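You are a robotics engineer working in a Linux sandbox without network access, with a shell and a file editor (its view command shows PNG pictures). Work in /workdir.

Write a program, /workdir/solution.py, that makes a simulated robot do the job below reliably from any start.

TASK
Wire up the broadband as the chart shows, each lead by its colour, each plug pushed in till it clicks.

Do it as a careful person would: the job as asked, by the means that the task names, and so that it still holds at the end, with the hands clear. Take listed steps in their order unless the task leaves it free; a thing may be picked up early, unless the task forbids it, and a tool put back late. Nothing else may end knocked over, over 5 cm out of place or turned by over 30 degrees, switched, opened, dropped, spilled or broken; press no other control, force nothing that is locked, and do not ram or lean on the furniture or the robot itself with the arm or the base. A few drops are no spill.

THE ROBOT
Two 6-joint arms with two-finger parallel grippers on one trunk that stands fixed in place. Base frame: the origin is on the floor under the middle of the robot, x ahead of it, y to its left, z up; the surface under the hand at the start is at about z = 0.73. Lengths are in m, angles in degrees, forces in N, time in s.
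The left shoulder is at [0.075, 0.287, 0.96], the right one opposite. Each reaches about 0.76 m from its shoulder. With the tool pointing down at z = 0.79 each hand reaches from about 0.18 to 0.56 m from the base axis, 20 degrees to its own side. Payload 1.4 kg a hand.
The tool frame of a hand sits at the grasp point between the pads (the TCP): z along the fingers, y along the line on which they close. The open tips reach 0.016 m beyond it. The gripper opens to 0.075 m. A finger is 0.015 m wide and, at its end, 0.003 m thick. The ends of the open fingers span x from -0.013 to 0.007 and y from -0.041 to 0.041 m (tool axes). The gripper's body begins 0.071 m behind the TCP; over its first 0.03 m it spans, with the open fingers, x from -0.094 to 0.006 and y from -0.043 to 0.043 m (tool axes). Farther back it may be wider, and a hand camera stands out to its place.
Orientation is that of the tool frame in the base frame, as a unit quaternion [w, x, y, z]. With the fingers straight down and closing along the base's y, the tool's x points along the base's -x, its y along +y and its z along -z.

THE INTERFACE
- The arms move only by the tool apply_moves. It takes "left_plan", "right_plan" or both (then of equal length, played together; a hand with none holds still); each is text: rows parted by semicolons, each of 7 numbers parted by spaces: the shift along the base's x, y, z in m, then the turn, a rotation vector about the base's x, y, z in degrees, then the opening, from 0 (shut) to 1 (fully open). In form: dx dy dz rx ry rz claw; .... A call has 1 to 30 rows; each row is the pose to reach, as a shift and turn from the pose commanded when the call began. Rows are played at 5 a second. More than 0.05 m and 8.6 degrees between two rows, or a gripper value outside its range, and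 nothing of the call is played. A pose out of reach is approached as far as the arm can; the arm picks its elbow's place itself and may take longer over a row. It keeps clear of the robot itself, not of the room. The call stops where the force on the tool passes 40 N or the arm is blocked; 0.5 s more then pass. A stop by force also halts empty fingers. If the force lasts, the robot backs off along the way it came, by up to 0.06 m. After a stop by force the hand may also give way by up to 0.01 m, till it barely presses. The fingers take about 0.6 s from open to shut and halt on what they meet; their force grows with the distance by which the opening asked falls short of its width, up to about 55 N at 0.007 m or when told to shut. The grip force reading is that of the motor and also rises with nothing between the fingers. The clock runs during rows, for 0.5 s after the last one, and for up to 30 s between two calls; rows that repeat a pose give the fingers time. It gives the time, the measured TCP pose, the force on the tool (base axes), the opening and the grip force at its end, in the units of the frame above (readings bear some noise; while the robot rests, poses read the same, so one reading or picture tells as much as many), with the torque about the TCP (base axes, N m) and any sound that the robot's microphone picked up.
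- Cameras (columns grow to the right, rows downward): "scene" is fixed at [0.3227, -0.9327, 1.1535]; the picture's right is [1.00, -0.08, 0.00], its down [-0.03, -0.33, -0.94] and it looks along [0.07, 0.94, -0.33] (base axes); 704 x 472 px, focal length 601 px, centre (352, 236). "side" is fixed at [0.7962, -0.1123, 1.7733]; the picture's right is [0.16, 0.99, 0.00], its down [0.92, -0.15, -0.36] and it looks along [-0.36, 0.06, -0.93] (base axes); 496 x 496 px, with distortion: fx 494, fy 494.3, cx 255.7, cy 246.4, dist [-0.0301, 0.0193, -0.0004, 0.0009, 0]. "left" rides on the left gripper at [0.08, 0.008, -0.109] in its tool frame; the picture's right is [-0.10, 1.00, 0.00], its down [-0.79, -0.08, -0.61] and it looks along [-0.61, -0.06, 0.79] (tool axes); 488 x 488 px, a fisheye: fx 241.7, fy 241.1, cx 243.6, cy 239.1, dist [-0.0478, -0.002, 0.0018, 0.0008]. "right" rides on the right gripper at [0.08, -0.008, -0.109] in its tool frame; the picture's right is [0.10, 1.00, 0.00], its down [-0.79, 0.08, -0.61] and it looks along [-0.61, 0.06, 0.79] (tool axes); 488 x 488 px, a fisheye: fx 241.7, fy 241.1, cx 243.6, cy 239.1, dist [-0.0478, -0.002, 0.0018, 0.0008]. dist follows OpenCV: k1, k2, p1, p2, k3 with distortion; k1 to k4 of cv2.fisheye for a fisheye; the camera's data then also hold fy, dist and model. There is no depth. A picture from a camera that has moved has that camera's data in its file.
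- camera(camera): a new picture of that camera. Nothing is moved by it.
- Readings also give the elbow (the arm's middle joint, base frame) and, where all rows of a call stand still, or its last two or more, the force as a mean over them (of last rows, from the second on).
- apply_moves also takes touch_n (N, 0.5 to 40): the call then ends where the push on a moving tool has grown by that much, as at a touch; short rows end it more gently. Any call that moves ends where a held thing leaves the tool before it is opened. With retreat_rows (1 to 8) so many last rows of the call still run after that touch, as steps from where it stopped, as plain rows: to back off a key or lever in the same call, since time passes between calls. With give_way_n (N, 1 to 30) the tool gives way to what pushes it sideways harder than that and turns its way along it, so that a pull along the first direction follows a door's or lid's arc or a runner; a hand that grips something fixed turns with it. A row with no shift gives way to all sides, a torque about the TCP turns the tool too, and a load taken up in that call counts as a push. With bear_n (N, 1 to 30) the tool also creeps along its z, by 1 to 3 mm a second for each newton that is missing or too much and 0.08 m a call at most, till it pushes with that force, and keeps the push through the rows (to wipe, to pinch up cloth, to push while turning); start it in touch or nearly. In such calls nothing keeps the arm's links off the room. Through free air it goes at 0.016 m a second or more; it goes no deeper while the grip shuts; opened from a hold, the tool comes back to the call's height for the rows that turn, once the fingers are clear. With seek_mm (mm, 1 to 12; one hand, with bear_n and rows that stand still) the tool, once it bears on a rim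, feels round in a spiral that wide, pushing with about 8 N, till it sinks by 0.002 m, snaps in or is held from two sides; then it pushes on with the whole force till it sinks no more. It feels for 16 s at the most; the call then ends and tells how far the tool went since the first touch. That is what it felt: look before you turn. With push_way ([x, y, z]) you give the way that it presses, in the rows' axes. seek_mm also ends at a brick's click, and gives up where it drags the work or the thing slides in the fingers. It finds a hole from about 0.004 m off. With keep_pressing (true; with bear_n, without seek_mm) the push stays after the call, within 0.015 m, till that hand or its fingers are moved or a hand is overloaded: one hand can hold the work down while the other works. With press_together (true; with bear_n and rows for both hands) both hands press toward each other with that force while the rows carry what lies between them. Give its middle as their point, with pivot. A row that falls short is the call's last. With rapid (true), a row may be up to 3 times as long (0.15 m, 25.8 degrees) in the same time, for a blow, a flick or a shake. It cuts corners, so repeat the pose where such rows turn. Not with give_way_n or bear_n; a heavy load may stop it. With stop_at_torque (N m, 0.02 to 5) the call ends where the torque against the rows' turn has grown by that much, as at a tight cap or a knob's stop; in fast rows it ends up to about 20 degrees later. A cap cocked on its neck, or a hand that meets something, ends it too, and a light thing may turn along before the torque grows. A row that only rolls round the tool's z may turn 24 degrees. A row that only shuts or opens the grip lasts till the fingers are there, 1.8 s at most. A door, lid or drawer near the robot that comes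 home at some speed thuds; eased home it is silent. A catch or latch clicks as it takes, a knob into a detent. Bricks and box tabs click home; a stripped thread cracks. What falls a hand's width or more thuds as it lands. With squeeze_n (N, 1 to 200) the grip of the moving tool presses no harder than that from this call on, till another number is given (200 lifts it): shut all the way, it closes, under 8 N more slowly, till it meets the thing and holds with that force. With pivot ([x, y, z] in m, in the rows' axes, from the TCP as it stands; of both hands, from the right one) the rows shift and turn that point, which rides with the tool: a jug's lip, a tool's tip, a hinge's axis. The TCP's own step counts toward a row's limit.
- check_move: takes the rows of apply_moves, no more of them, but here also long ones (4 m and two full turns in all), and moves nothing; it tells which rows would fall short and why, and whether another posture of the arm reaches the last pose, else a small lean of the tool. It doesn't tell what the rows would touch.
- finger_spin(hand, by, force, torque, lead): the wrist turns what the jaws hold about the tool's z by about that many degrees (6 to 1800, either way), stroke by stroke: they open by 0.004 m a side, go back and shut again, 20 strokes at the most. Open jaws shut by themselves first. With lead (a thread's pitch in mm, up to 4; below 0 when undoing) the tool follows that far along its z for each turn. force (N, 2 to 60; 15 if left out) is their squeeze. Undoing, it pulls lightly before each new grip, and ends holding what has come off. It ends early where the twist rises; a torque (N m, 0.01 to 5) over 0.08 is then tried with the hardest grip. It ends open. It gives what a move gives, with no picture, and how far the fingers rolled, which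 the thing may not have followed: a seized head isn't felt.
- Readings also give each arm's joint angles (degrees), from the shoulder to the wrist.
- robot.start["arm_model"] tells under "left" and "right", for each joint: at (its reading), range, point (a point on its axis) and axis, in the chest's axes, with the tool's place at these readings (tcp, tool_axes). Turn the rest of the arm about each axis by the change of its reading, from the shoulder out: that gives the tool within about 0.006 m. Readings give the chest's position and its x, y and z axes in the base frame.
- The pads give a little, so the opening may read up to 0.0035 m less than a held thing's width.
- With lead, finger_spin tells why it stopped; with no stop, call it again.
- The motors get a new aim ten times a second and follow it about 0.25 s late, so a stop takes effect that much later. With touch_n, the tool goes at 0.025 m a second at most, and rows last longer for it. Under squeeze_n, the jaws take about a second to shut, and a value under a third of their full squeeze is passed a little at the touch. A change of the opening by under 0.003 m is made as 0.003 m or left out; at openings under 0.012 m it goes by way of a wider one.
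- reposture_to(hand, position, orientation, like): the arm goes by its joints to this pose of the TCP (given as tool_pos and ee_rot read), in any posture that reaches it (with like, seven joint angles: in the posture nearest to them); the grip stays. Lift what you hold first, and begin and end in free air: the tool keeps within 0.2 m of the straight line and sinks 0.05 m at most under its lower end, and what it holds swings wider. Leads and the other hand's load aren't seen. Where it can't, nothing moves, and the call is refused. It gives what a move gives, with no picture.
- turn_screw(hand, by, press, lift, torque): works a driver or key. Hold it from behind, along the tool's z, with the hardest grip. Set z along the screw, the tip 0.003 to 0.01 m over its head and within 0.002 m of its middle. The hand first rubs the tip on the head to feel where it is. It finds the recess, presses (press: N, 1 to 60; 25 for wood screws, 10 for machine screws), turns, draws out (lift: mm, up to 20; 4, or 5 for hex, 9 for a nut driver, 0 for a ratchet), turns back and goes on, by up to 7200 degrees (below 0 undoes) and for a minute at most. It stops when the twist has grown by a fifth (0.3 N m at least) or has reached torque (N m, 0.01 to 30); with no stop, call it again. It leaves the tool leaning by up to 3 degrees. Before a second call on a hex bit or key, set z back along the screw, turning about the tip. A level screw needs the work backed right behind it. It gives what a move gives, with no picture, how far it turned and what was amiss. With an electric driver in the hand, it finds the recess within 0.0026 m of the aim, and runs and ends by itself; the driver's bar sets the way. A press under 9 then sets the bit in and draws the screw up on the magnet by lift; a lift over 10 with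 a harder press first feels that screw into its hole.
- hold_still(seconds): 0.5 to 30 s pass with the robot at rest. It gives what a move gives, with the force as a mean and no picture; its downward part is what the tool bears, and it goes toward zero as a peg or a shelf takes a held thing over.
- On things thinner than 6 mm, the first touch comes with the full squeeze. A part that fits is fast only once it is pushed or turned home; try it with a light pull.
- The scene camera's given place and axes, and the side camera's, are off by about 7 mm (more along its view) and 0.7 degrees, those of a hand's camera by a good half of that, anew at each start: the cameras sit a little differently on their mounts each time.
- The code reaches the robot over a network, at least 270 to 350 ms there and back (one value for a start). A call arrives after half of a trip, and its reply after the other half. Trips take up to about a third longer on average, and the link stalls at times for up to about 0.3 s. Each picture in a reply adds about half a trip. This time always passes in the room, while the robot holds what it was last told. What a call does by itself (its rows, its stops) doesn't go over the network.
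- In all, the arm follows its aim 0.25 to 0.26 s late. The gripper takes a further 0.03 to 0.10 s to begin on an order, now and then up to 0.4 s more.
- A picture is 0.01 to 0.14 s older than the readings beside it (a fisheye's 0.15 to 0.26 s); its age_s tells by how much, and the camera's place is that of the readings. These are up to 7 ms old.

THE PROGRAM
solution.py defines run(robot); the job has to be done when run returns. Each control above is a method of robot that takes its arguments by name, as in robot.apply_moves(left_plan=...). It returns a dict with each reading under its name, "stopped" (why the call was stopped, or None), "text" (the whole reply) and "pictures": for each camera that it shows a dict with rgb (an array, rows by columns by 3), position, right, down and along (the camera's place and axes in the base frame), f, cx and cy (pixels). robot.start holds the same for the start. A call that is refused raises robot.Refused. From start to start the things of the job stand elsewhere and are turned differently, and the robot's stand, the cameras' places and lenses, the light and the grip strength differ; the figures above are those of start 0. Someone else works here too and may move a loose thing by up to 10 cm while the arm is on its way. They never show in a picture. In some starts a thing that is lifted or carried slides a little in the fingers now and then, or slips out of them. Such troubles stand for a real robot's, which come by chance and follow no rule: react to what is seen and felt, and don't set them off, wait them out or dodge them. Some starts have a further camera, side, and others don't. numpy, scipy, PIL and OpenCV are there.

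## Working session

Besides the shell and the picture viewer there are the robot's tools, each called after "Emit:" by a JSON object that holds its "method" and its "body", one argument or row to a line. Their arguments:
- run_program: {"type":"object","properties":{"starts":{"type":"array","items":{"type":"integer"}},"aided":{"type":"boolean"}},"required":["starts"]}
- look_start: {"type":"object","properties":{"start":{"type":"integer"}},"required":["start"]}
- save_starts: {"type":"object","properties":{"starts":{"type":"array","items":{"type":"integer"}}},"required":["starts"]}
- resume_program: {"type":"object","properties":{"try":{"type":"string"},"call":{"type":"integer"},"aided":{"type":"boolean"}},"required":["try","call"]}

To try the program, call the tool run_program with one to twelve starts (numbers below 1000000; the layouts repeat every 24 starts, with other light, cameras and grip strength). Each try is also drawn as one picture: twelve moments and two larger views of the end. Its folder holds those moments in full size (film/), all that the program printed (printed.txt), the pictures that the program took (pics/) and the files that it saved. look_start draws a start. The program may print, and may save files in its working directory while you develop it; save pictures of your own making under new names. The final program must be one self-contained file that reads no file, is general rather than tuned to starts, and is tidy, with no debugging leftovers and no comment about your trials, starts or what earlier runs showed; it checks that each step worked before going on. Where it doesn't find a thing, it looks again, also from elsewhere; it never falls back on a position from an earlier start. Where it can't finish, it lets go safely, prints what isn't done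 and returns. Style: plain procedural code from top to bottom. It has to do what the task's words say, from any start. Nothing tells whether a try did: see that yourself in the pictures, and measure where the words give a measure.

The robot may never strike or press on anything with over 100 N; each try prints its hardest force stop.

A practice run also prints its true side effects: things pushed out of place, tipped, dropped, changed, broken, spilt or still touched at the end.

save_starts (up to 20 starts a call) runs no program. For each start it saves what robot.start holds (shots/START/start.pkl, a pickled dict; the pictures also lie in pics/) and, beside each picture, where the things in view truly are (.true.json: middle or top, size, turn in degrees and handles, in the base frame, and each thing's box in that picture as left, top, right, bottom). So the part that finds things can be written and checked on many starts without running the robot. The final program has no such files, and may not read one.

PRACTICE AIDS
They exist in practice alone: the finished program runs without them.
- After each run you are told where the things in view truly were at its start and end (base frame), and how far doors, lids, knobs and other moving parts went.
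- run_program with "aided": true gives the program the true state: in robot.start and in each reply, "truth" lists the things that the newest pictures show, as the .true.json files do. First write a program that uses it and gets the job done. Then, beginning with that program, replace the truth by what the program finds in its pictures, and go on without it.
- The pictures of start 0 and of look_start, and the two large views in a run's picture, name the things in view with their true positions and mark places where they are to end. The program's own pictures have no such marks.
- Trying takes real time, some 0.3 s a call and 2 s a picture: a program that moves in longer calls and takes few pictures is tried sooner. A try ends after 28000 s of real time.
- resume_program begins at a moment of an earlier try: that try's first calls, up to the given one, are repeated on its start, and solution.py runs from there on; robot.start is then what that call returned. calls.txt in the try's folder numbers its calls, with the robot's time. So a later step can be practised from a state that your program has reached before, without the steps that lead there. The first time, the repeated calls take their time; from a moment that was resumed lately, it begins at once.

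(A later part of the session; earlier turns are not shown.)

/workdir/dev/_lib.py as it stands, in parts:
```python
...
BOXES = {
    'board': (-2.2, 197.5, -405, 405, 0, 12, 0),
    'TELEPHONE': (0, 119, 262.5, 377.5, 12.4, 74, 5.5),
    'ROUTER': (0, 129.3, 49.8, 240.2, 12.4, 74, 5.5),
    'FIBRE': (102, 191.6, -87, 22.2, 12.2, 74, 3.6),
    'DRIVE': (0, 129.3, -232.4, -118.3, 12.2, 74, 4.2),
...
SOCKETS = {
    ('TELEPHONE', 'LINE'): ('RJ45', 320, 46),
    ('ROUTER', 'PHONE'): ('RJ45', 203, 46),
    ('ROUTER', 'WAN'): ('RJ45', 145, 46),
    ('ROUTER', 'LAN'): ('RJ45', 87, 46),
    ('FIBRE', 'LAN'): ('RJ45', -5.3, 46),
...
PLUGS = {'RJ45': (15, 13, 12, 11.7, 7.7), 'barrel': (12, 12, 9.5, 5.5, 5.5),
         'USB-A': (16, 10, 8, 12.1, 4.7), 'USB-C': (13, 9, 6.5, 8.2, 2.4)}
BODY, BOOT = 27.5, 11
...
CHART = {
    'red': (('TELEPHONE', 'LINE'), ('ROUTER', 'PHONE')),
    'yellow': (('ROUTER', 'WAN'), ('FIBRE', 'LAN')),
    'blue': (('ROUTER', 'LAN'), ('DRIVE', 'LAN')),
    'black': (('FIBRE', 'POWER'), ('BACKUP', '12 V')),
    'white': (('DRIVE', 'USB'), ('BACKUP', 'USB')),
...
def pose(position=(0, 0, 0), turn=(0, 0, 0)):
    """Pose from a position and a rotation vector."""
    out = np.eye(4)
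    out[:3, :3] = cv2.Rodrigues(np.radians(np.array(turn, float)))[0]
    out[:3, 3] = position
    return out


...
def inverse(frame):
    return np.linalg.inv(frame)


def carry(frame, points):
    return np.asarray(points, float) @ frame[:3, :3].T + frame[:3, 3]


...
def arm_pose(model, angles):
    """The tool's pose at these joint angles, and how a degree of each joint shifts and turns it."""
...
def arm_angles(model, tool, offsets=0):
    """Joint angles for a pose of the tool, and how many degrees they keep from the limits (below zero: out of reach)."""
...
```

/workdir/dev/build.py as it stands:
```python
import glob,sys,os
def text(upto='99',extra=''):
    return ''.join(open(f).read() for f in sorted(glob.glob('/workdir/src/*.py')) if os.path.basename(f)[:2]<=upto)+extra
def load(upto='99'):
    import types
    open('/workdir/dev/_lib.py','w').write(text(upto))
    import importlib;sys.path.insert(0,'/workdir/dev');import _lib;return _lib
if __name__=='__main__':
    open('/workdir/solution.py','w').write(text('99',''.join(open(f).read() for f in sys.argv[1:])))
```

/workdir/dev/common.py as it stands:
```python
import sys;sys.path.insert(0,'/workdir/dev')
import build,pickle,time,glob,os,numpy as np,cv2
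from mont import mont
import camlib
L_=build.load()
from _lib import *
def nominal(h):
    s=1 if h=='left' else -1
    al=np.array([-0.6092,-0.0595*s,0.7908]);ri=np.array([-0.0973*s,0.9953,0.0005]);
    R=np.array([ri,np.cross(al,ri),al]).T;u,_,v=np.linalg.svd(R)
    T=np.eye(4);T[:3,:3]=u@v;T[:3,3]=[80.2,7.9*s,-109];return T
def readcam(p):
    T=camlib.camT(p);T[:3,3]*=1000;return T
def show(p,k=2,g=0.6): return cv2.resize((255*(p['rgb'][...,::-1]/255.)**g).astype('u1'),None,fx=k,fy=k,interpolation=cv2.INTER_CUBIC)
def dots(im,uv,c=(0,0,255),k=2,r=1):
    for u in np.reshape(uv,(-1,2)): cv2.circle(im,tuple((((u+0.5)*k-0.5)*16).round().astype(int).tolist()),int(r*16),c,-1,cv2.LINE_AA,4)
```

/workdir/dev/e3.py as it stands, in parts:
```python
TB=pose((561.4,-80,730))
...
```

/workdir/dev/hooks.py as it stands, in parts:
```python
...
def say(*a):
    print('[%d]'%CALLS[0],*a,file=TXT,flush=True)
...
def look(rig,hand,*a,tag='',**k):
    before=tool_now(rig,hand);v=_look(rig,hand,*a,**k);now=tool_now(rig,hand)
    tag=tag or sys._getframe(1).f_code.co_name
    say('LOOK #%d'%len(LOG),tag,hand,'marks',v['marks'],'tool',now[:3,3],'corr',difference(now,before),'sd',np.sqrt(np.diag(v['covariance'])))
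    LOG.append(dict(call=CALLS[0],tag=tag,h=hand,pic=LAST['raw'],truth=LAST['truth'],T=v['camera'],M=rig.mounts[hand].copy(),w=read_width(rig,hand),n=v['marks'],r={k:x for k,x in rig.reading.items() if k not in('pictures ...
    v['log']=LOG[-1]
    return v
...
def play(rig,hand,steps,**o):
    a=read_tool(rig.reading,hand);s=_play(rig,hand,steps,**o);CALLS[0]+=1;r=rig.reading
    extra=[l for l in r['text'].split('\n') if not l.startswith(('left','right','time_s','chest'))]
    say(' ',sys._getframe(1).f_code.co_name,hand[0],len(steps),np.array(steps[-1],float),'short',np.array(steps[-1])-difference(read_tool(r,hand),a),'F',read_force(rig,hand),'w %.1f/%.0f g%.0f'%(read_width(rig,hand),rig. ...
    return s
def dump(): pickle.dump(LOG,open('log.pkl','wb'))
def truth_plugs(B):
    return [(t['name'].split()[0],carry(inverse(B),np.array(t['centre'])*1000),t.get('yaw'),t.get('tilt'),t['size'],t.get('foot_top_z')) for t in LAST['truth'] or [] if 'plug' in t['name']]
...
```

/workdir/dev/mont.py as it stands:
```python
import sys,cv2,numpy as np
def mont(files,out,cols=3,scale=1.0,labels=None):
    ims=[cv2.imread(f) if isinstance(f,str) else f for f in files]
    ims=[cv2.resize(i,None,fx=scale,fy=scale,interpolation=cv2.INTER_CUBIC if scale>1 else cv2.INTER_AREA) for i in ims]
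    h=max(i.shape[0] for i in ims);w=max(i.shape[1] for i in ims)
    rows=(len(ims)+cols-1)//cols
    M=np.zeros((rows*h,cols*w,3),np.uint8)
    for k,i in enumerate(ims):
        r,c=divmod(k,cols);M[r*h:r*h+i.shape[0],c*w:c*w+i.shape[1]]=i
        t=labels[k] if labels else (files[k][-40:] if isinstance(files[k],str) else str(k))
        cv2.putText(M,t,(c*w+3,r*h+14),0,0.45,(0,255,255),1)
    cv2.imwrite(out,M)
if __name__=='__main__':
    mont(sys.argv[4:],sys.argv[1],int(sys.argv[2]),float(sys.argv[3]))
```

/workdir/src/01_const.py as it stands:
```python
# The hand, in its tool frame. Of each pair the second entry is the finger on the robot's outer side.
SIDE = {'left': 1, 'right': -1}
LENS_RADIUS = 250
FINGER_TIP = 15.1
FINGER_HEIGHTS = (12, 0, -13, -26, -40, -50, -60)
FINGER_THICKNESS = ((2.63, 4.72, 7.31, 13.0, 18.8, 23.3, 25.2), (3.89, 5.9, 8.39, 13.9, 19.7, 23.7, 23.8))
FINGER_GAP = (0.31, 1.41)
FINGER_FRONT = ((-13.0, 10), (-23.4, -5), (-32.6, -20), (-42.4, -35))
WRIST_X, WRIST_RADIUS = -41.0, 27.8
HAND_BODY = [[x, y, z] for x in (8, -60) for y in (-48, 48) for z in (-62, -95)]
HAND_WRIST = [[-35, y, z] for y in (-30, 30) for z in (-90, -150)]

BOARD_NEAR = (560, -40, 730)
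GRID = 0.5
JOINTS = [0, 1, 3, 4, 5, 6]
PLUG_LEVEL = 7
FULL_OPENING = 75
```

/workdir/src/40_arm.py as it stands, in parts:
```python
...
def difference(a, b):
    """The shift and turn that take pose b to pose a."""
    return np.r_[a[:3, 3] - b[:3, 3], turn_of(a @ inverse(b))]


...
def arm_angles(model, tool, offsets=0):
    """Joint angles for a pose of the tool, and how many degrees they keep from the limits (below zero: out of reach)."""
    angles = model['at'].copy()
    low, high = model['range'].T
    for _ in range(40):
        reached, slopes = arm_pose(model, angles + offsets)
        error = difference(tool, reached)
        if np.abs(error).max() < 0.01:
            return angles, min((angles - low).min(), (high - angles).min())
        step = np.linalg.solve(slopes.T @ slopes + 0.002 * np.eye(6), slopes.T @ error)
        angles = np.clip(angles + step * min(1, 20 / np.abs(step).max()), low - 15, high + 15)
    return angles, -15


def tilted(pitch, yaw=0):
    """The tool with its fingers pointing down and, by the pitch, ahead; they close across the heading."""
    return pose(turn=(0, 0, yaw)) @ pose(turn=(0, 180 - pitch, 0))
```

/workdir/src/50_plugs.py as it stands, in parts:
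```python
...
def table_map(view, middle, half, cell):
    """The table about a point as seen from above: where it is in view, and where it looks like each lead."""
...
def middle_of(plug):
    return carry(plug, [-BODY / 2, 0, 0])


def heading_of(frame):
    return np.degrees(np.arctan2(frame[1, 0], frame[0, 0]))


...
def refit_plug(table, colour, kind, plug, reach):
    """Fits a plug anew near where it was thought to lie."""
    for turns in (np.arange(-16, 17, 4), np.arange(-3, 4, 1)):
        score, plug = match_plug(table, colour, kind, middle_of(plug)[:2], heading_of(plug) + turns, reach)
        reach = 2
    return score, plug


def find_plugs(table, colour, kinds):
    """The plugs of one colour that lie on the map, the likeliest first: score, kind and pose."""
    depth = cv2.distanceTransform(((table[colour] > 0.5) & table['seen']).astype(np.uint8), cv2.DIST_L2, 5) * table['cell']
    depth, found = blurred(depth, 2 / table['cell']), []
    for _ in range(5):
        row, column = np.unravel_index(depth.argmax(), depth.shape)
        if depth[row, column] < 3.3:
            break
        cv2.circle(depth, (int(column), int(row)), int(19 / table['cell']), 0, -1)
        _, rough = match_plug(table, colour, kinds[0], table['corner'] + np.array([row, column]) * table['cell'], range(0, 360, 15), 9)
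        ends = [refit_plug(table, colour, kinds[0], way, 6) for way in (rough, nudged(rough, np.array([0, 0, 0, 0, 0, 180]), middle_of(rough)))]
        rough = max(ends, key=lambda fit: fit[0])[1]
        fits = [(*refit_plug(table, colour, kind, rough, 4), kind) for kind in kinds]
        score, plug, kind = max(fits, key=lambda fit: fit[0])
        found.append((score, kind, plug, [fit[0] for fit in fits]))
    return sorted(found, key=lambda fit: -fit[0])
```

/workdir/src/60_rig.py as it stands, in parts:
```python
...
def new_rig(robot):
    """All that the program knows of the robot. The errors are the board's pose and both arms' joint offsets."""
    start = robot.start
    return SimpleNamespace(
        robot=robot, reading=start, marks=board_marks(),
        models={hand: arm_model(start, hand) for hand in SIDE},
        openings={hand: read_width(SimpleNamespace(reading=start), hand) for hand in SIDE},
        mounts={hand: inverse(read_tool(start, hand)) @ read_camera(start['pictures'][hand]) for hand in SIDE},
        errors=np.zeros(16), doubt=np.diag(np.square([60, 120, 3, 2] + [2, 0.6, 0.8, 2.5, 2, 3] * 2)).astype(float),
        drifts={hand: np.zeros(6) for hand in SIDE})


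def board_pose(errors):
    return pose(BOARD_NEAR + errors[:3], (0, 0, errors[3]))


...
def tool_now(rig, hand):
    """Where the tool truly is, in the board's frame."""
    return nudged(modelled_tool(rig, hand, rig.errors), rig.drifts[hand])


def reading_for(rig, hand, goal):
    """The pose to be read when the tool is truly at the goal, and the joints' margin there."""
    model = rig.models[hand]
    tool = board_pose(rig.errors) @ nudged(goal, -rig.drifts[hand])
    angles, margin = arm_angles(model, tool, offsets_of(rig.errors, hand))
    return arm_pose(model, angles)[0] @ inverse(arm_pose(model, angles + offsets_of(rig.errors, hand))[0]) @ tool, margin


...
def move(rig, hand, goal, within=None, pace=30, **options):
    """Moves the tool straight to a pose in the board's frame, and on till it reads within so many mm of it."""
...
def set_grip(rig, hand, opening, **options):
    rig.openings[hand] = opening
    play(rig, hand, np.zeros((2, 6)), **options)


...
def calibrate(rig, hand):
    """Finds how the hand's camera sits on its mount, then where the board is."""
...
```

```bash
cd /workdir; python - <<'E'
s=open('src/40_arm.py').read()
s=s.replace("return angles, min((angles - low).min(), (high - angles).min())","return angles, min((angles - low).min(), (high - angles).min(), angles[2] - BENT_ELBOW)")
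open('src/40_arm.py','w').write(s)
s=open('src/60_rig.py').read()
s=s.replace("[60, 120, 3, 2]","[60, 120, 3, 1]")
open('src/60_rig.py','w').write(s)
s=open('src/50_plugs.py').read()
s=s.replace("found.append((score, kind, plug, [fit[0] for fit in fits]))","if all(np.linalg.norm(middle_of(plug) - middle_of(other[2])) > 10 for other in found):\n            found.append((score, kind, plug, [fit[0] for fit in fits]))")
open('src/50_plugs.py','w').write(s)
E
echo "BENT_ELBOW = 28" >> src/01_const.py
cat > dev/e4.py <<'E'
KINDS={c:sorted({SOCKETS[s][0] for s in CHART[c]}) for c in CHART}
CRUISE=100
def socket_pose(s): return pose((BOXES[s[0]][0],*SOCKETS[s][1:]))
def tell(rig,colour,near):
    B=board_pose(rig.errors)[:3,3];TB=pose((round((B[0]-11.3)/50)*50+11.3,round((B[1]-20)/50)*50+20,730))
    t=[x for x in truth_plugs(TB) if x[0]==colour]
    if t: say('      truth',min(t,key=lambda x:np.linalg.norm(x[1]-near))[1:4],'est',near)
def centre(plug,kind): return carry(plug,[(PLUGS[kind][2]-BODY-BOOT)/2,0,0])
def grasp_pose(plug,pitch,clear=0.8):
    low=7*np.sin(np.radians(pitch))+FINGER_TIP*np.cos(np.radians(pitch))
    g=plug@pose((-21,0,0))@tilted(pitch);g[2,3]=low+clear;return g
def base_x(rig,x): return x-board_pose(rig.errors)[0,3]
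def park(rig,h):
    t=tool_now(rig,h)
    if t[2,3]<180: move(rig,h,pose((0,0,190-t[2,3]))@t)
    move(rig,h,pose((base_x(rig,350),370*SIDE[h],220))@tilted(15),pace=45)
def survey(rig):
    seen=[]
    for h,ys in (('left',(90,330)),('right',(-110,-330))):
        rig.openings[h]=FULL_OPENING
        for y in ys:
            move(rig,h,pose((base_x(rig,380),y,185))@tilted(25),pace=45);v=look(rig,h)
            tb=table_map(v,[-160,y],[170,200],1.0)
            for c in CHART: seen+=[(f[0]-abs(middle_of(f[2])[1]-y)/3000,c,f[1] if c!='white' else KINDS[c][int(f[3][0]-f[3][1]<-0.055)],f[2]) for f in find_plugs(tb,c,KINDS[c]) if f[0]>0.55]
        park(rig,h)
    out=[]
    for s,c,k,p in sorted(seen,key=lambda t:-t[0]):
        if all(c!=o[0] or np.linalg.norm(middle_of(p)-middle_of(o[2]))>15 for o in out): out.append((c,k,p));say('seen',c,k,'%.2f'%s,middle_of(p),heading_of(p))
    return out
def plan(rig,plug,sock):
    best=None
    for pitch in (36,39,42,45,48,51,33,30,27):
        for h in SIDE:
            g=grasp_pose(plug,pitch);m=min(reading_for(rig,h,g)[1],reading_for(rig,h,socket_pose(sock)@inverse(plug)@g)[1])
            if m>6 and (best is None or m>best[0]): best=(m,h,pitch)
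        if best: return best[1:]
    return None,None
def wire(rig,colour,plug,sock):
    kind=SOCKETS[sock][0];S=socket_pose(sock);h,pitch=plan(rig,plug,sock);say('==== WIRE',colour,sock,h,pitch)
    if h is None: return
    if rig.active not in (None,h): park(rig,rig.active)
    rig.active=h;rig.openings[h]=PLUGS[kind][0]+16
    for k in range(2):
        move(rig,h,pose((0,0,CRUISE-17))@grasp_pose(plug,min(pitch,33)),pace=45);v=look(rig,h,tag='above')
        F=[f for f in find_plugs(table_map(v,middle_of(plug),[130,130],0.7),colour,[kind]) if f[0]>0.5]
        say('found',[(round(float(f[0]),2),middle_of(f[2]),heading_of(f[2])) for f in F])
        if not F: return
        new=min(F,key=lambda f:np.linalg.norm(middle_of(f[2])-middle_of(plug)))[2];d=np.abs(difference(new,plug)).max();plug=new;tell(rig,colour,centre(plug,kind))
        if d<12: break
    def note(v,P): v['log'].update(colour=colour,kind=kind,plug=P,sock=sock)
    note(v,plug)
    move(rig,h,pose((0,0,22))@grasp_pose(plug,pitch),1.5);v=look(rig,h,tag='near');note(v,plug)
    s,p=refit_plug(table_map(v,middle_of(plug),[70,70],0.5),colour,kind,plug,10);say('plug',s,heading_of(p));tell(rig,colour,centre(p,kind))
    plug=p
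    move(rig,h,grasp_pose(plug,pitch),1,10);v=look(rig,h,tag='at');note(v,plug)
    set_grip(rig,h,0);held=inverse(tool_now(rig,h))@plug;held[1,3]=0
    def report(tag):
        v=look(rig,h,tag=tag);p=tool_now(rig,h)@held;note(v,p);tell(rig,colour,centre(p,kind));return p
    report('shut')
    t=tool_now(rig,h);move(rig,h,pose((0,0,CRUISE-t[2,3]))@t,None,15);report('lifted')
    n=PLUGS[kind][2]
    def at(d,up=0): return S@pose((-n-d,0,up))@inverse(held)
    far=at(30+S[0,3]);far[2,3]=CRUISE
    move(rig,h,far,None,20)
    move(rig,h,at(18,4),1.5,15);report('before')
    move(rig,h,at(5),0.6);p=report('close')
    if np.linalg.norm(carry(p,[n,0,0])[1:]-S[1:3,3])>0.6: move(rig,h,at(4),0.6);p=report('close')
    play(rig,h,np.zeros((8,6)),bear_n=28,push_way=list(board_pose(rig.errors)[:3,0]),seek_mm=3);ok='snap' in rig.reading['text']
    report('pushed')
    say('==== RESULT',colour,sock,ok)
    set_grip(rig,h,PLUGS[kind][0]+14)
    t=tool_now(rig,h);move(rig,h,pose((-25,0,CRUISE-t[2,3]))@t,None,15);v=look(rig,h,tag='left');note(v,S);tell(rig,colour,centre(S,kind))
    if S[0,3]>0: move(rig,h,pose((-S[0,3],0,0))@tool_now(rig,h))
def run(robot):
    rig=new_rig(robot);rig.active=None
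    try:
        for h in ('right','left'):
            say(calibrate(rig,h),rig.errors,rig.mounts[h][:3,3])
            if h=='right': park(rig,h)
        P=survey(rig);J={}
        for c in CHART:
            two=sorted([p for p in P if p[0]==c][:2],key=lambda p:-p[2][1,3])
            if c in('white','blue'): two=two[::-1]
            J[c]=[(p[2],s) for p,s in zip(two,CHART[c])]
        for c,i in (('red',0),('yellow',0),('black',1),('white',1),('red',1),('blue',0),('yellow',1),('white',0),('black',0),('blue',1)):
            wire(rig,c,*J[c][i])
        park(rig,rig.active);survey(rig)
    except Exception: say(traceback.format_exc())
    dump()
E
python dev/build.py dev/hooks.py dev/e4.py
```

```text
(no output)
```

Emit:
{"method": "run_program", "body": {
  "starts": [1,7],
  "aided": true
}}

```text
start 1: the program ran to its end; ended at 646 s after 376 calls; force stops 1, the hardest at 40 N; side effects: none; picture: runs/011_start1/film.png
truly, at the start (base frame, m): yellow lead middle [0.351, -0.116, 0.732]; yellow plug middle [0.423, -0.005, 0.736], turned -54.0 degrees; yellow plug middle [0.479, -0.083, 0.736], turned -54.0 degrees; blue lead middle [0.321, 0.086, 0.732]; blue plug middle [0.436, 0.151, 0.736], turned -82.0 degrees; blue plug middle [0.45, 0.056, 0.736], turned -82.0 degrees; black lead middle [0.337, -0.332, 0.733]; black plug middle [0.449, -0.27, 0.736], turned -85.0 degrees; black plug middle [0.466, -0.366, 0.736], turned -85.0 degrees; red lead middle [0.32, 0.262, 0.732]; red plug middle [0.449, 0.29, 0.736], turned -99.0 degrees; red plug middle [0.433, 0.195, 0.736], turned -99.0 degrees; white lead middle [0.361, -0.282, 0.732]; white plug middle [0.482, -0.232, 0.735], turned -89.0 degrees; white plug middle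 [0.482, -0.328, 0.734], turned -89.0 degrees
truly, at the end (base frame, m): yellow lead middle [0.521, -0.043, 0.776]; yellow plug middle [0.542, 0.064, 0.776], turned -87.0 degrees; yellow plug middle [0.637, -0.089, 0.749], turned 144.0 degrees; blue lead middle [0.468, -0.078, 0.762]; blue plug middle [0.544, -0.227, 0.776], turned -90.0 degrees; blue plug middle [0.541, 0.005, 0.776], turned -84.0 degrees; black lead middle [0.489, -0.243, 0.75]; black plug middle [0.641, -0.142, 0.776], turned -81.0 degrees; black plug middle [0.539, -0.372, 0.773], turned -88.0 degrees; red lead middle [0.472, 0.097, 0.771]; red plug middle [0.541, 0.238, 0.777], turned -84.0 degrees; red plug middle [0.54, 0.119, 0.777], turned -79.0 degrees; white lead middle [0.425, -0.358, 0.761]; white plug middle [0.541, -0.425, 0.777], turned -96.0 degrees; white plug middle [0.533, -0.299, 0.736], turned -94.0 degrees; thumb nut middle [0.33, -0.65, 0.741], turned -90.0 degrees

start 7: the program ran to its end; ended at 665 s after 391 calls; force stops 1, the hardest at 40 N; side effects: none; picture: runs/011_start7/film.png
truly, at the start (base frame, m): yellow lead middle [0.347, 0.058, 0.732]; yellow plug middle [0.475, 0.091, 0.736], turned -98.0 degrees; yellow plug middle [0.463, -0.004, 0.736], turned -98.0 degrees; blue lead middle [0.327, 0.172, 0.732]; blue plug middle [0.43, 0.252, 0.736], turned -73.0 degrees; blue plug middle [0.458, 0.16, 0.736], turned -73.0 degrees; black lead middle [0.317, -0.354, 0.732]; black plug middle [0.39, -0.246, 0.736], turned -56.0 degrees; black plug middle [0.444, -0.326, 0.736], turned -56.0 degrees; red lead middle [0.355, 0.39, 0.732]; red plug middle [0.475, 0.444, 0.736], turned -87.0 degrees; red plug middle [0.48, 0.348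, 0.736], turned -87.0 degrees; white lead middle [0.366, -0.182, 0.732]; white plug middle [0.477, -0.115, 0.735], turned -81.0 degrees; white plug middle [0.492, -0.21, 0.734], turned -81.0 degrees
truly, at the end (base frame, m): yellow lead middle [0.451, 0.062, 0.77]; yellow plug middle [0.541, 0.164, 0.777], turned -86.0 degrees; yellow plug middle [0.518, -0.079, 0.737], turned -138.0 degrees; blue lead middle [0.42, -0.018, 0.755]; blue plug middle [0.539, -0.127, 0.777], turned -91.0 degrees; blue plug middle [0.528, 0.08, 0.736], turned 102.0 degrees; black lead middle [0.488, -0.142, 0.756]; black plug middle [0.641, -0.042, 0.774], turned -81.0 degrees; black plug middle [0.539, -0.272, 0.774], turned -89.0 degrees; red lead middle [0.506, 0.253, 0.784]; red plug middle [0.542, 0.338, 0.777], turned -85.0 degrees; red plug middle [0.541, 0.224, 0.776], turned -93.0 degrees; white lead middle [0.413, -0.206, 0.744]; white plug middle [0.513, -0.292, 0.735], turned 77.0 degrees; white plug middle [0.54, -0.179, 0.778], turned 79.0 degrees; thumb nut middle [0.33, -0.55, 0.741], turned -90.0 degrees
```

```bash
cd /workdir; grep -E "====|seek_mm|truth|found|Traceback|Error|stopped" runs/011_start1/log.txt | sed -e "s/'bear_n.*'seek_mm': 3}//" -e 's/np.float64//g' -e 's/array//g' | cut -c1-330 | awk '/WIRE/{n++} n<=4'
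```

```text
[34] ==== WIRE red ('TELEPHONE', 'LINE') left 36
[36] found [(0.9, ([-114.02,  370.46,    6.5 ]), (-9.999999999999991)), (0.85, ([-129.73,  275.88,    6.5 ]), (-10.999999999999996))]
[36]       truth (([-112.3,  370. ,    6. ]), -99.0, 90) est [-113.53  370.37    6.5 ]
[38]       truth (([-112.3,  370. ,    6. ]), -99.0, 90) est [-114.63  370.89    6.5 ]
[42]       truth (([-112.3,  372. ,    7. ]), -100.0, 90) est [-115.14  372.23    6.26]
[44]       truth (([-116.3,  371. ,   84. ]), -100.0, 90) est [-117.12  371.25   84.92]
[49]       truth (([-42.3, 319. ,  48. ]), -90.0, 90) est [-43.46 318.    48.67]
[52]       truth (([-29.3, 320. ,  46. ]), -90.0, 91) est [-30.24 320.01  46.23]
[53]   wire l 8 [0. 0. 0. 0. 0. 0.] short [-14.1    4.2   -8.3    0.36 -16.08  -0.58] F [-11.7   4.3  -0.5] w 14.0/0 g50 { ['the left tool went since the first touch: [0.0032, -0.0001, 0.0025]']
[54]       truth (([-19.3, 320. ,  48. ]), -89.0, 85) est [-20.31 319.24  47.77]
[54] ==== RESULT red ('TELEPHONE', 'LINE') False
[57]       truth (([-19.3, 320. ,  46. ]), -89.0, 89) est [-13.25 320.    46.  ]
[57] ==== WIRE yellow ('ROUTER', 'WAN') left 36
[59] found [(0.89, ([-139.55,   73.41,    6.5 ]), (35.00000000000001)), (0.83, ([-84.33,  -4.95,   6.5 ]), (34.00000000000001))]
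[59]       truth (([-138.3,   75. ,    6. ]), -54.0, 90) est [-139.14   73.7     6.5 ]
[61]       truth (([-138.3,   75. ,    6. ]), -54.0, 90) est [-139.19   72.74    6.5 ]
[69]       truth (([-137.3,   73. ,    7. ]), -55.0, 90) est [-138.51   70.66    6.72]
[71]       truth (([-142.3,   76. ,   78. ]), -55.0, 89) est [-142.21   74.91   77.22]
[78]       truth (([-44.3, 144. ,  50. ]), -90.0, 89) est [-44.2  143.44  49.29]
[84]       truth (([-30.3, 145. ,  45. ]), -90.0, 93) est [-30.43 144.47  45.4 ]
[90]       truth (([-28.3, 146. ,  47. ]), -90.0, 93) est [-28.83 145.27  46.61]
[91]   wire l 8 [0. 0. 0. 0. 0. 0.] short [-13.9    0.    -3.9   -0.29  -8.08   1.51] F [-10.9   1.1   4.5] w 14.0/0 g50 { ['the left tool went since the first touch: [0.0047, 0.0006, 0.0021]']
[92]       truth (([-19.3, 146. ,  47. ]), -92.0, 87) est [-19.37 144.78  47.27]
[92] ==== RESULT yellow ('ROUTER', 'WAN') False
[95]       truth (([-19.3, 146. ,  47. ]), -92.0, 88) est [-13.25 145.    46.  ]
[95] ==== WIRE black ('BACKUP', '12 V') right 36
[99] found [(0.89, ([-111.3 , -191.37,    6.  ]), (7.0)), (0.87, ([ -94.89, -285.72,    6.  ]), (4.0))]
[99]       truth (([ -95.3, -286. ,    6. ]), -85.0, 90) est [ -95.64 -285.78    6.  ]
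[101]       truth (([ -95.3, -286. ,    6. ]), -85.0, 90) est [ -97.42 -286.14    6.  ]
[105]       truth (([ -95.3, -287. ,    6. ]), -86.0, 90) est [ -97.83 -286.68    6.06]
[107]       truth (([-100.3, -286. ,   83. ]), -86.0, 89) est [-102.81 -285.46   82.59]
[110]       truth (([ -38.3, -295. ,   50. ]), -90.0, 90) est [ -41.28 -293.89   50.42]
[116]       truth (([ -26.3, -292. ,   46. ]), -90.0, 90) est [ -28.54 -291.09   46.14]
[122]       truth (([ -24.3, -292. ,   48. ]), -89.0, 90) est [ -26.98 -291.58   48.46]
[123]   wire r 8 [0. 0. 0. 0. 0. 0.] short [-11.5   -1.    -4.4   -4.19 -15.81   0.28] F [-11.9   1.8   3.2] w 10.9/0 g50 { ['the right tool went since the first touch: [0.005, -0.0008, 0.0066]']
[124]       truth (([ -20.3, -292. ,   53. ]), -91.0, 72) est [ -22.36 -291.57   53.76]
[124] ==== RESULT black ('BACKUP', '12 V') False
[127]       truth (([ -22.3, -292. ,   43. ]), -88.0, 97) est [ -14.5 -292.    46. ]
[127] ==== WIRE white ('BACKUP', 'USB') right 36
[129] found [(0.94, ([ -77.38, -152.57,    5.  ]), (1.0)), (0.72, ([ -76.45, -248.37,    5.  ]), (1.0))]
[129]       truth (([ -79.3, -152. ,    5. ]), -89.0, 90) est [ -78.88 -152.6     5.  ]
[132]       truth (([ -79.3, -152. ,    5. ]), -89.0, 90) est [ -83.63 -152.85    5.  ]
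[139]       truth (([ -79.3, -153. ,    5. ]), -89.0, 90) est [ -84.32 -152.38    6.76]
[141]       truth (([ -81.3, -153. ,   83. ]), -89.0, 90) est [ -86.66 -152.8    84.63]
[145]       truth (([ -36.3, -348. ,   49. ]), -91.0, 92) est [ -41.21 -347.1    50.81]
[148]       truth (([ -23.3, -348. ,   44. ]), -90.0, 94) est [ -29.24 -347.98   46.14]
[149]   wire r 8 [0. 0. 0. 0. 0. 0.] short [-10.4   -2.    -6.9   -0.81 -14.67   0.44] F [-13.6   0.9   4.9] w 14.8/0 g50 { ['the right tool went since the first touch: [0.0055, 0.0002, 0.0069]']
[150]       truth (([ -20.3, -348. ,   50. ]), -90.0, 80) est [ -24.89 -347.3    52.88]
[150] ==== RESULT white ('BACKUP', 'USB') False
[153]       truth (([ -20.3, -347. ,   48. ]), -91.0, 86) est [ -15.25 -348.     46.  ]
```

```bash
cd /workdir; for r in 011_start1 011_start7; do grep -E "WIRE|seek_mm|Traceback|Error" runs/$r/log.txt | sed -e "s/'bear_n.*'seek_mm': 3}//" -e 's/np.float64//g' -e 's/wire . 8 .0. 0. 0. 0. 0. 0.. //' -e 's/the .* tool went since the first touch//' -e 's/; the commanded pose is now the measured one//'| cut -c1-300; done
```

```text
[34] ==== WIRE red ('TELEPHONE', 'LINE') left 36
[53]   short [-14.1    4.2   -8.3    0.36 -16.08  -0.58] F [-11.7   4.3  -0.5] w 14.0/0 g50 { [': [0.0032, -0.0001, 0.0025]']
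[57] ==== WIRE yellow ('ROUTER', 'WAN') left 36
[91]   short [-13.9    0.    -3.9   -0.29  -8.08   1.51] F [-10.9   1.1   4.5] w 14.0/0 g50 { [': [0.0047, 0.0006, 0.0021]']
[95] ==== WIRE black ('BACKUP', '12 V') right 36
[123]   short [-11.5   -1.    -4.4   -4.19 -15.81   0.28] F [-11.9   1.8   3.2] w 10.9/0 g50 { [': [0.005, -0.0008, 0.0066]']
[127] ==== WIRE white ('BACKUP', 'USB') right 36
[149]   short [-10.4   -2.    -6.9   -0.81 -14.67   0.44] F [-13.6   0.9   4.9] w 14.8/0 g50 { [': [0.0055, 0.0002, 0.0069]']
[153] ==== WIRE red ('ROUTER', 'PHONE') left 36
[184]   short [-12.3    0.3   -5.8    0.23  -7.58   0.93] F [-12.2   0.7   3.9] w 14.0/0 g50 { [': [0.0033, 0.0005, 0.0019]']
[188] ==== WIRE blue ('ROUTER', 'LAN') right 36
[221]   short [-15.     3.2   -1.3    1.62  -8.67  -1.45] F [-15.1  -2.3   3.7] w 14.0/0 g50 { [': [0.0038, -0.0003, 0.0015]']
[225] ==== WIRE yellow ('FIBRE', 'LAN') right 36
[257]   short [-13.6   -1.5   13.2    1.24  -5.96  -1.52] F [-7.9 -1.8  0.5] w 12.1/0 g50 { 
[262] ==== WIRE white ('DRIVE', 'USB') right 36
[285]   short [-10.4   -3.     2.6    4.84 -16.35   1.59] F [-11.5  -3.    6.1] w 8.2/0 g50 { [': [-0.0046, -0.0008, 0.0057]']
[289] ==== WIRE black ('FIBRE', 'POWER') right 36
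[320]   short [-18.4   -0.5   -2.9    2.09  -7.87  -1.3 ] F [-10.6   0.1   6.5] w 10.9/0 g50 { [': [0.0019, -0.0005, 0.0024]']
[325] ==== WIRE blue ('DRIVE', 'LAN') right 36
[360]   short [-15.4    0.4   -2.3    0.25 -16.21  -0.11] F [-13.9   0.2   4.2] w 14.0/0 g50 { [': [0.0086, 0.0003, 0.008]', 'stops so far: 1, the hardest at 40 N']
[34] ==== WIRE red ('TELEPHONE', 'LINE') left 36
[58]   short [-9.8   1.3  -4.3  -0.1  -8.5   0.05] F [-17.7  -0.3   4.6] w 14.0/0 g60 { [': [0.0027, -0.0001, 0.0025]']
[62] ==== WIRE yellow ('ROUTER', 'WAN') left 36
[84]   short [-12.5   -3.4   -3.7   -1.95 -15.21   2.87] F [-7.  -4.4  6.1] w 14.0/0 g60 { [': [0.0038, 0.0015, 0.0019]']
[88] ==== WIRE black ('BACKUP', '12 V') right 36
[111]   short [-14.1    2.1   -7.    -0.8  -15.93  -0.54] F [-8.6  0.6  0.9] w 11.1/0 g60 { [': [0.0047, -0.0005, 0.007]']
[115] ==== WIRE white ('BACKUP', 'USB') right 36
[145]   short [ -7.     1.    17.5   -2.98 -15.66  -0.4 ] F [-19.7   3.5   4.1] w 15.0/0 g60 { [': [-0.0001, 0.0012, 0.0008]']
[149] ==== WIRE red ('ROUTER', 'PHONE') left 36
[182]   short [-12.5   -3.1   -5.2   -0.6   -8.21   0.45] F [-12.4   0.2   4.5] w 14.0/0 g60 { [': [0.0037, 0.0001, 0.0023]']
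[186] ==== WIRE blue ('ROUTER', 'LAN') left 36
[218]   short [ -9.4   -3.    -3.3   -2.68 -12.65   3.03] F [-12.4  -0.8  10.3] w 14.0/0 g60 { [': [0.0042, 0.0006, 0.0069]']
[222] ==== WIRE yellow ('FIBRE', 'LAN') left 45
[262]   short [-1.   -1.    0.3  -0.08  0.08 -0.02] F [ 0.4 -0.3  0.4] w 0.0/0 g46 { 
[267] ==== WIRE white ('DRIVE', 'USB') right 36
[299]   short [-12.9    1.9   -4.4    1.59 -15.22  -1.73] F [-12.7  -1.1   4.7] w 12.0/0 g60 { [': [0.0053, -0.0001, 0.0057]']
[303] ==== WIRE black ('FIBRE', 'POWER') right 39
[333]   short [-14.    -4.4   -2.7    1.15  -2.4   -1.24] F [ 1.9  1.  -4.5] w 11.1/0 g60 { [': [0.0001, -0.0002, 0.0003]', 'stops so far: 1, the hardest at 40 N', 'stopped in row 8 (right hand): the force on the tool passed its limit at 40 N (the readings are from after the stop)']
[338] ==== WIRE blue ('DRIVE', 'LAN') left 51
[375]   short [-4.3  -4.2  -1.7  -3.06 -4.64  0.04] F [-8.4  2.8  5.5] w 14.1/0 g60 { [': [0.0009, -0.0002, 0.0012]', 'stops so far: 1, the hardest at 40 N']
```

View /workdir/runs/011_start1/film.png

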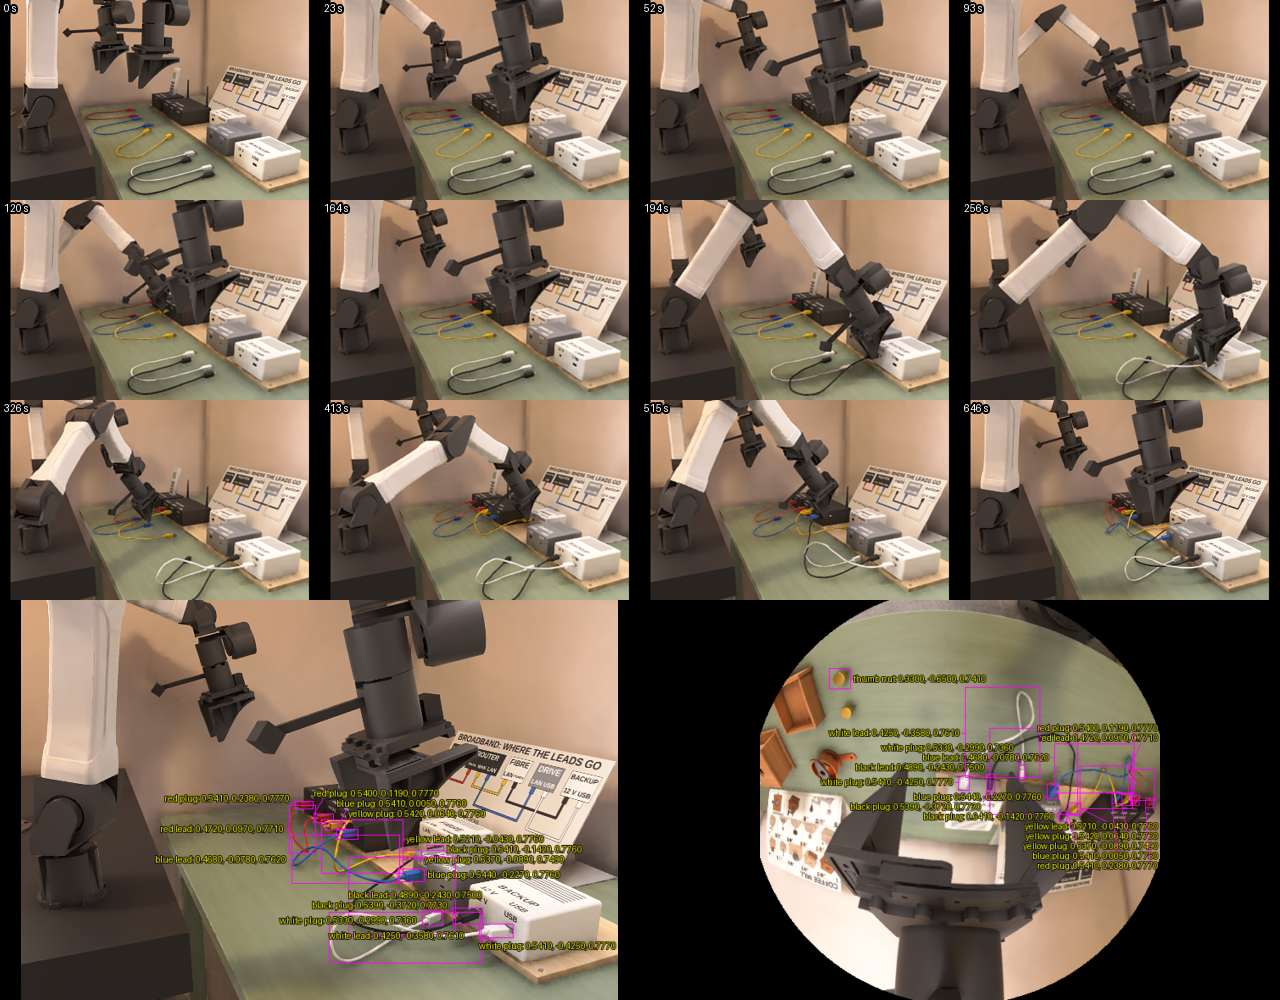

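```bash
cd /workdir; cat > /tmp/k.py <<'E'
import sys;sys.path.insert(0,'dev')
from common import *
import re
np.set_printoptions(precision=2,suppress=True,linewidth=200)
R,M=pickle.load(open('runs/009_start1/R.pkl','rb'));m=M['left']
rows=[l for l in open('runs/010_start1/log.txt') if 'meanF' in l][:8]
g=lambda l,k:np.array(re.search(k+r' \[([^\]]*)\]',l).group(1).replace(',',' ').split(),float)
q0=g(rows[0],'q');base=arm_pose(m,q0)[0]
for l,x in zip(rows,(0,8,16,24,32,40,48,6)):
    qc=arm_angles(m,pose((x,0,0))@base)[0];d=qc-g(l,'q');print(x,d,g(l,'tau'),g(l,'tau')/np.radians(d+1e-9))
E
python /tmp/k.py; sed -n '/^\[53\]/,/^\[60\]/p' runs/011_start1/log.txt | cut -c1-200
```

```text
0 [ 0. -0.  0. -0.  0.  0.] [-0.21  1.04  0.61  0.23  0.06  0.02] [-1001118.16  -411065.87    86883.73   -24518.62    68316.76    95322.36]
8 [-0.04  0.65 -0.59 -1.07 -0.07 -0.12] [-0.24  0.41 -1.25 -1.    0.07 -0.01] [308.07  36.02 120.45  53.72 -53.54   4.62]
16 [-0.08  1.03 -0.35 -2.9  -0.05 -0.04] [-0.72  1.28 -1.18 -1.15  0.17  0.01] [ 490.94   71.28  193.33   22.75 -206.56  -13.16]
24 [-0.22  1.53 -0.57 -4.49 -0.02 -0.06] [-0.57  1.99 -1.32 -1.48  0.09 -0.01] [ 149.51   74.37  132.56   18.89 -306.17    9.75]
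32 [-0.35  2.17 -1.06 -5.94  0.02 -0.17] [-0.58  2.57 -1.92 -2.1   0.16 -0.06] [ 95.45  67.91 103.42  20.26 576.48  20.23]
40 [-0.27  2.44 -0.94 -8.24  0.25 -0.48] [-0.27  3.01 -1.89 -2.35  0.13 -0.05] [ 56.59  70.72 115.59  16.34  29.68   6.  ]
48 [-0.29  2.85 -1.3  -9.7   0.59 -0.58] [-0.61  3.5  -1.94 -2.69  0.24 -0.12] [118.74  70.39  85.56  15.9   23.38  11.84]
6 [-0.01 -0.29  0.53 -0.65 -0.06  0.01] [-0.35  0.98  1.68  0.72  0.15 -0.01] [2233.55 -194.89  180.07  -63.14 -152.31  -87.47]
[53]   wire l 8 [0. 0. 0. 0. 0. 0.] short [-14.1    4.2   -8.3    0.36 -16.08  -0.58] F [-11.7   4.3  -0.5] w 14.0/0 g50 {'bear_n': 28, 'push_way': [np.float64(0.9992131153957349), np.float64(-0.03966
[54] LOOK #11 pushed left marks 14 tool [-24.57 319.11  61.05] corr [-2.38  3.49 -0.97  0.35  0.39  0.2 ] sd [0.33 0.22 0.26 0.07 0.16 0.09]
[54]       truth (array([-19.3, 320. ,  48. ]), -89.0, 85) est [-20.31 319.24  47.77]
[54] ==== RESULT red ('TELEPHONE', 'LINE') False
[55]   set_grip l 2 [0. 0. 0. 0. 0. 0.] short [-4.6  -1.5  -1.5  -0.79  0.81 -0.12] F [-8.8  4.6  0.7] w 28.9/29 g0  
[56]   shift l 4 [-24.89   0.14  37.41   0.02   0.    -0.  ] short [-60.69  21.14 -34.79   3.64  14.56   0.37] F [-6.   0.5 -0.2] w 29.3/29 g0  
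[57] LOOK #12 left left marks 16 tool [ 16.55 296.56 138.97] corr [ 1.9  -3.    0.48 -0.34 -0.45 -0.2 ] sd [0.25 0.14 0.16 0.05 0.1  0.05]
[57]       truth (array([-19.3, 320. ,  46. ]), -89.0, 89) est [-13.25 320.    46.  ]
[57] ==== WIRE yellow ('ROUTER', 'WAN') left 36
[58]   shift l 8 [-160.92 -219.2   -33.64    5.96    2.17   33.97] short [-0.22  4.8   1.36  0.64  0.14  0.14] F [-0.2  0.6  0.3] w 32.0/31 g0  
[59] LOOK #13 above left marks 13 tool [-145.92   64.47   98.04] corr [-0.23  0.23 -1.03  0.27 -0.59 -0.26] sd [0.28 0.78 0.4  0.07 0.09 0.15]
[59] found [(0.89, array([-139.55,   73.41,    6.5 ]), np.float64(35.00000000000001)), (0.83, array([-84.33,  -4.95,   6.5 ]), np.float64(34.00000000000001))]
[59]       truth (array([-138.3,   75. ,    6. ]), -54.0, 90) est [-139.14   73.7     6.5 ]
[60]   shift l 3 [  0.72   4.63 -58.82   2.09  -1.63   1.27] short [-0.58 -0.07 -1.02 -0.05  0.14  0.01] F [ 1.  -0.2  0.2] w 32.0/31 g0  
```

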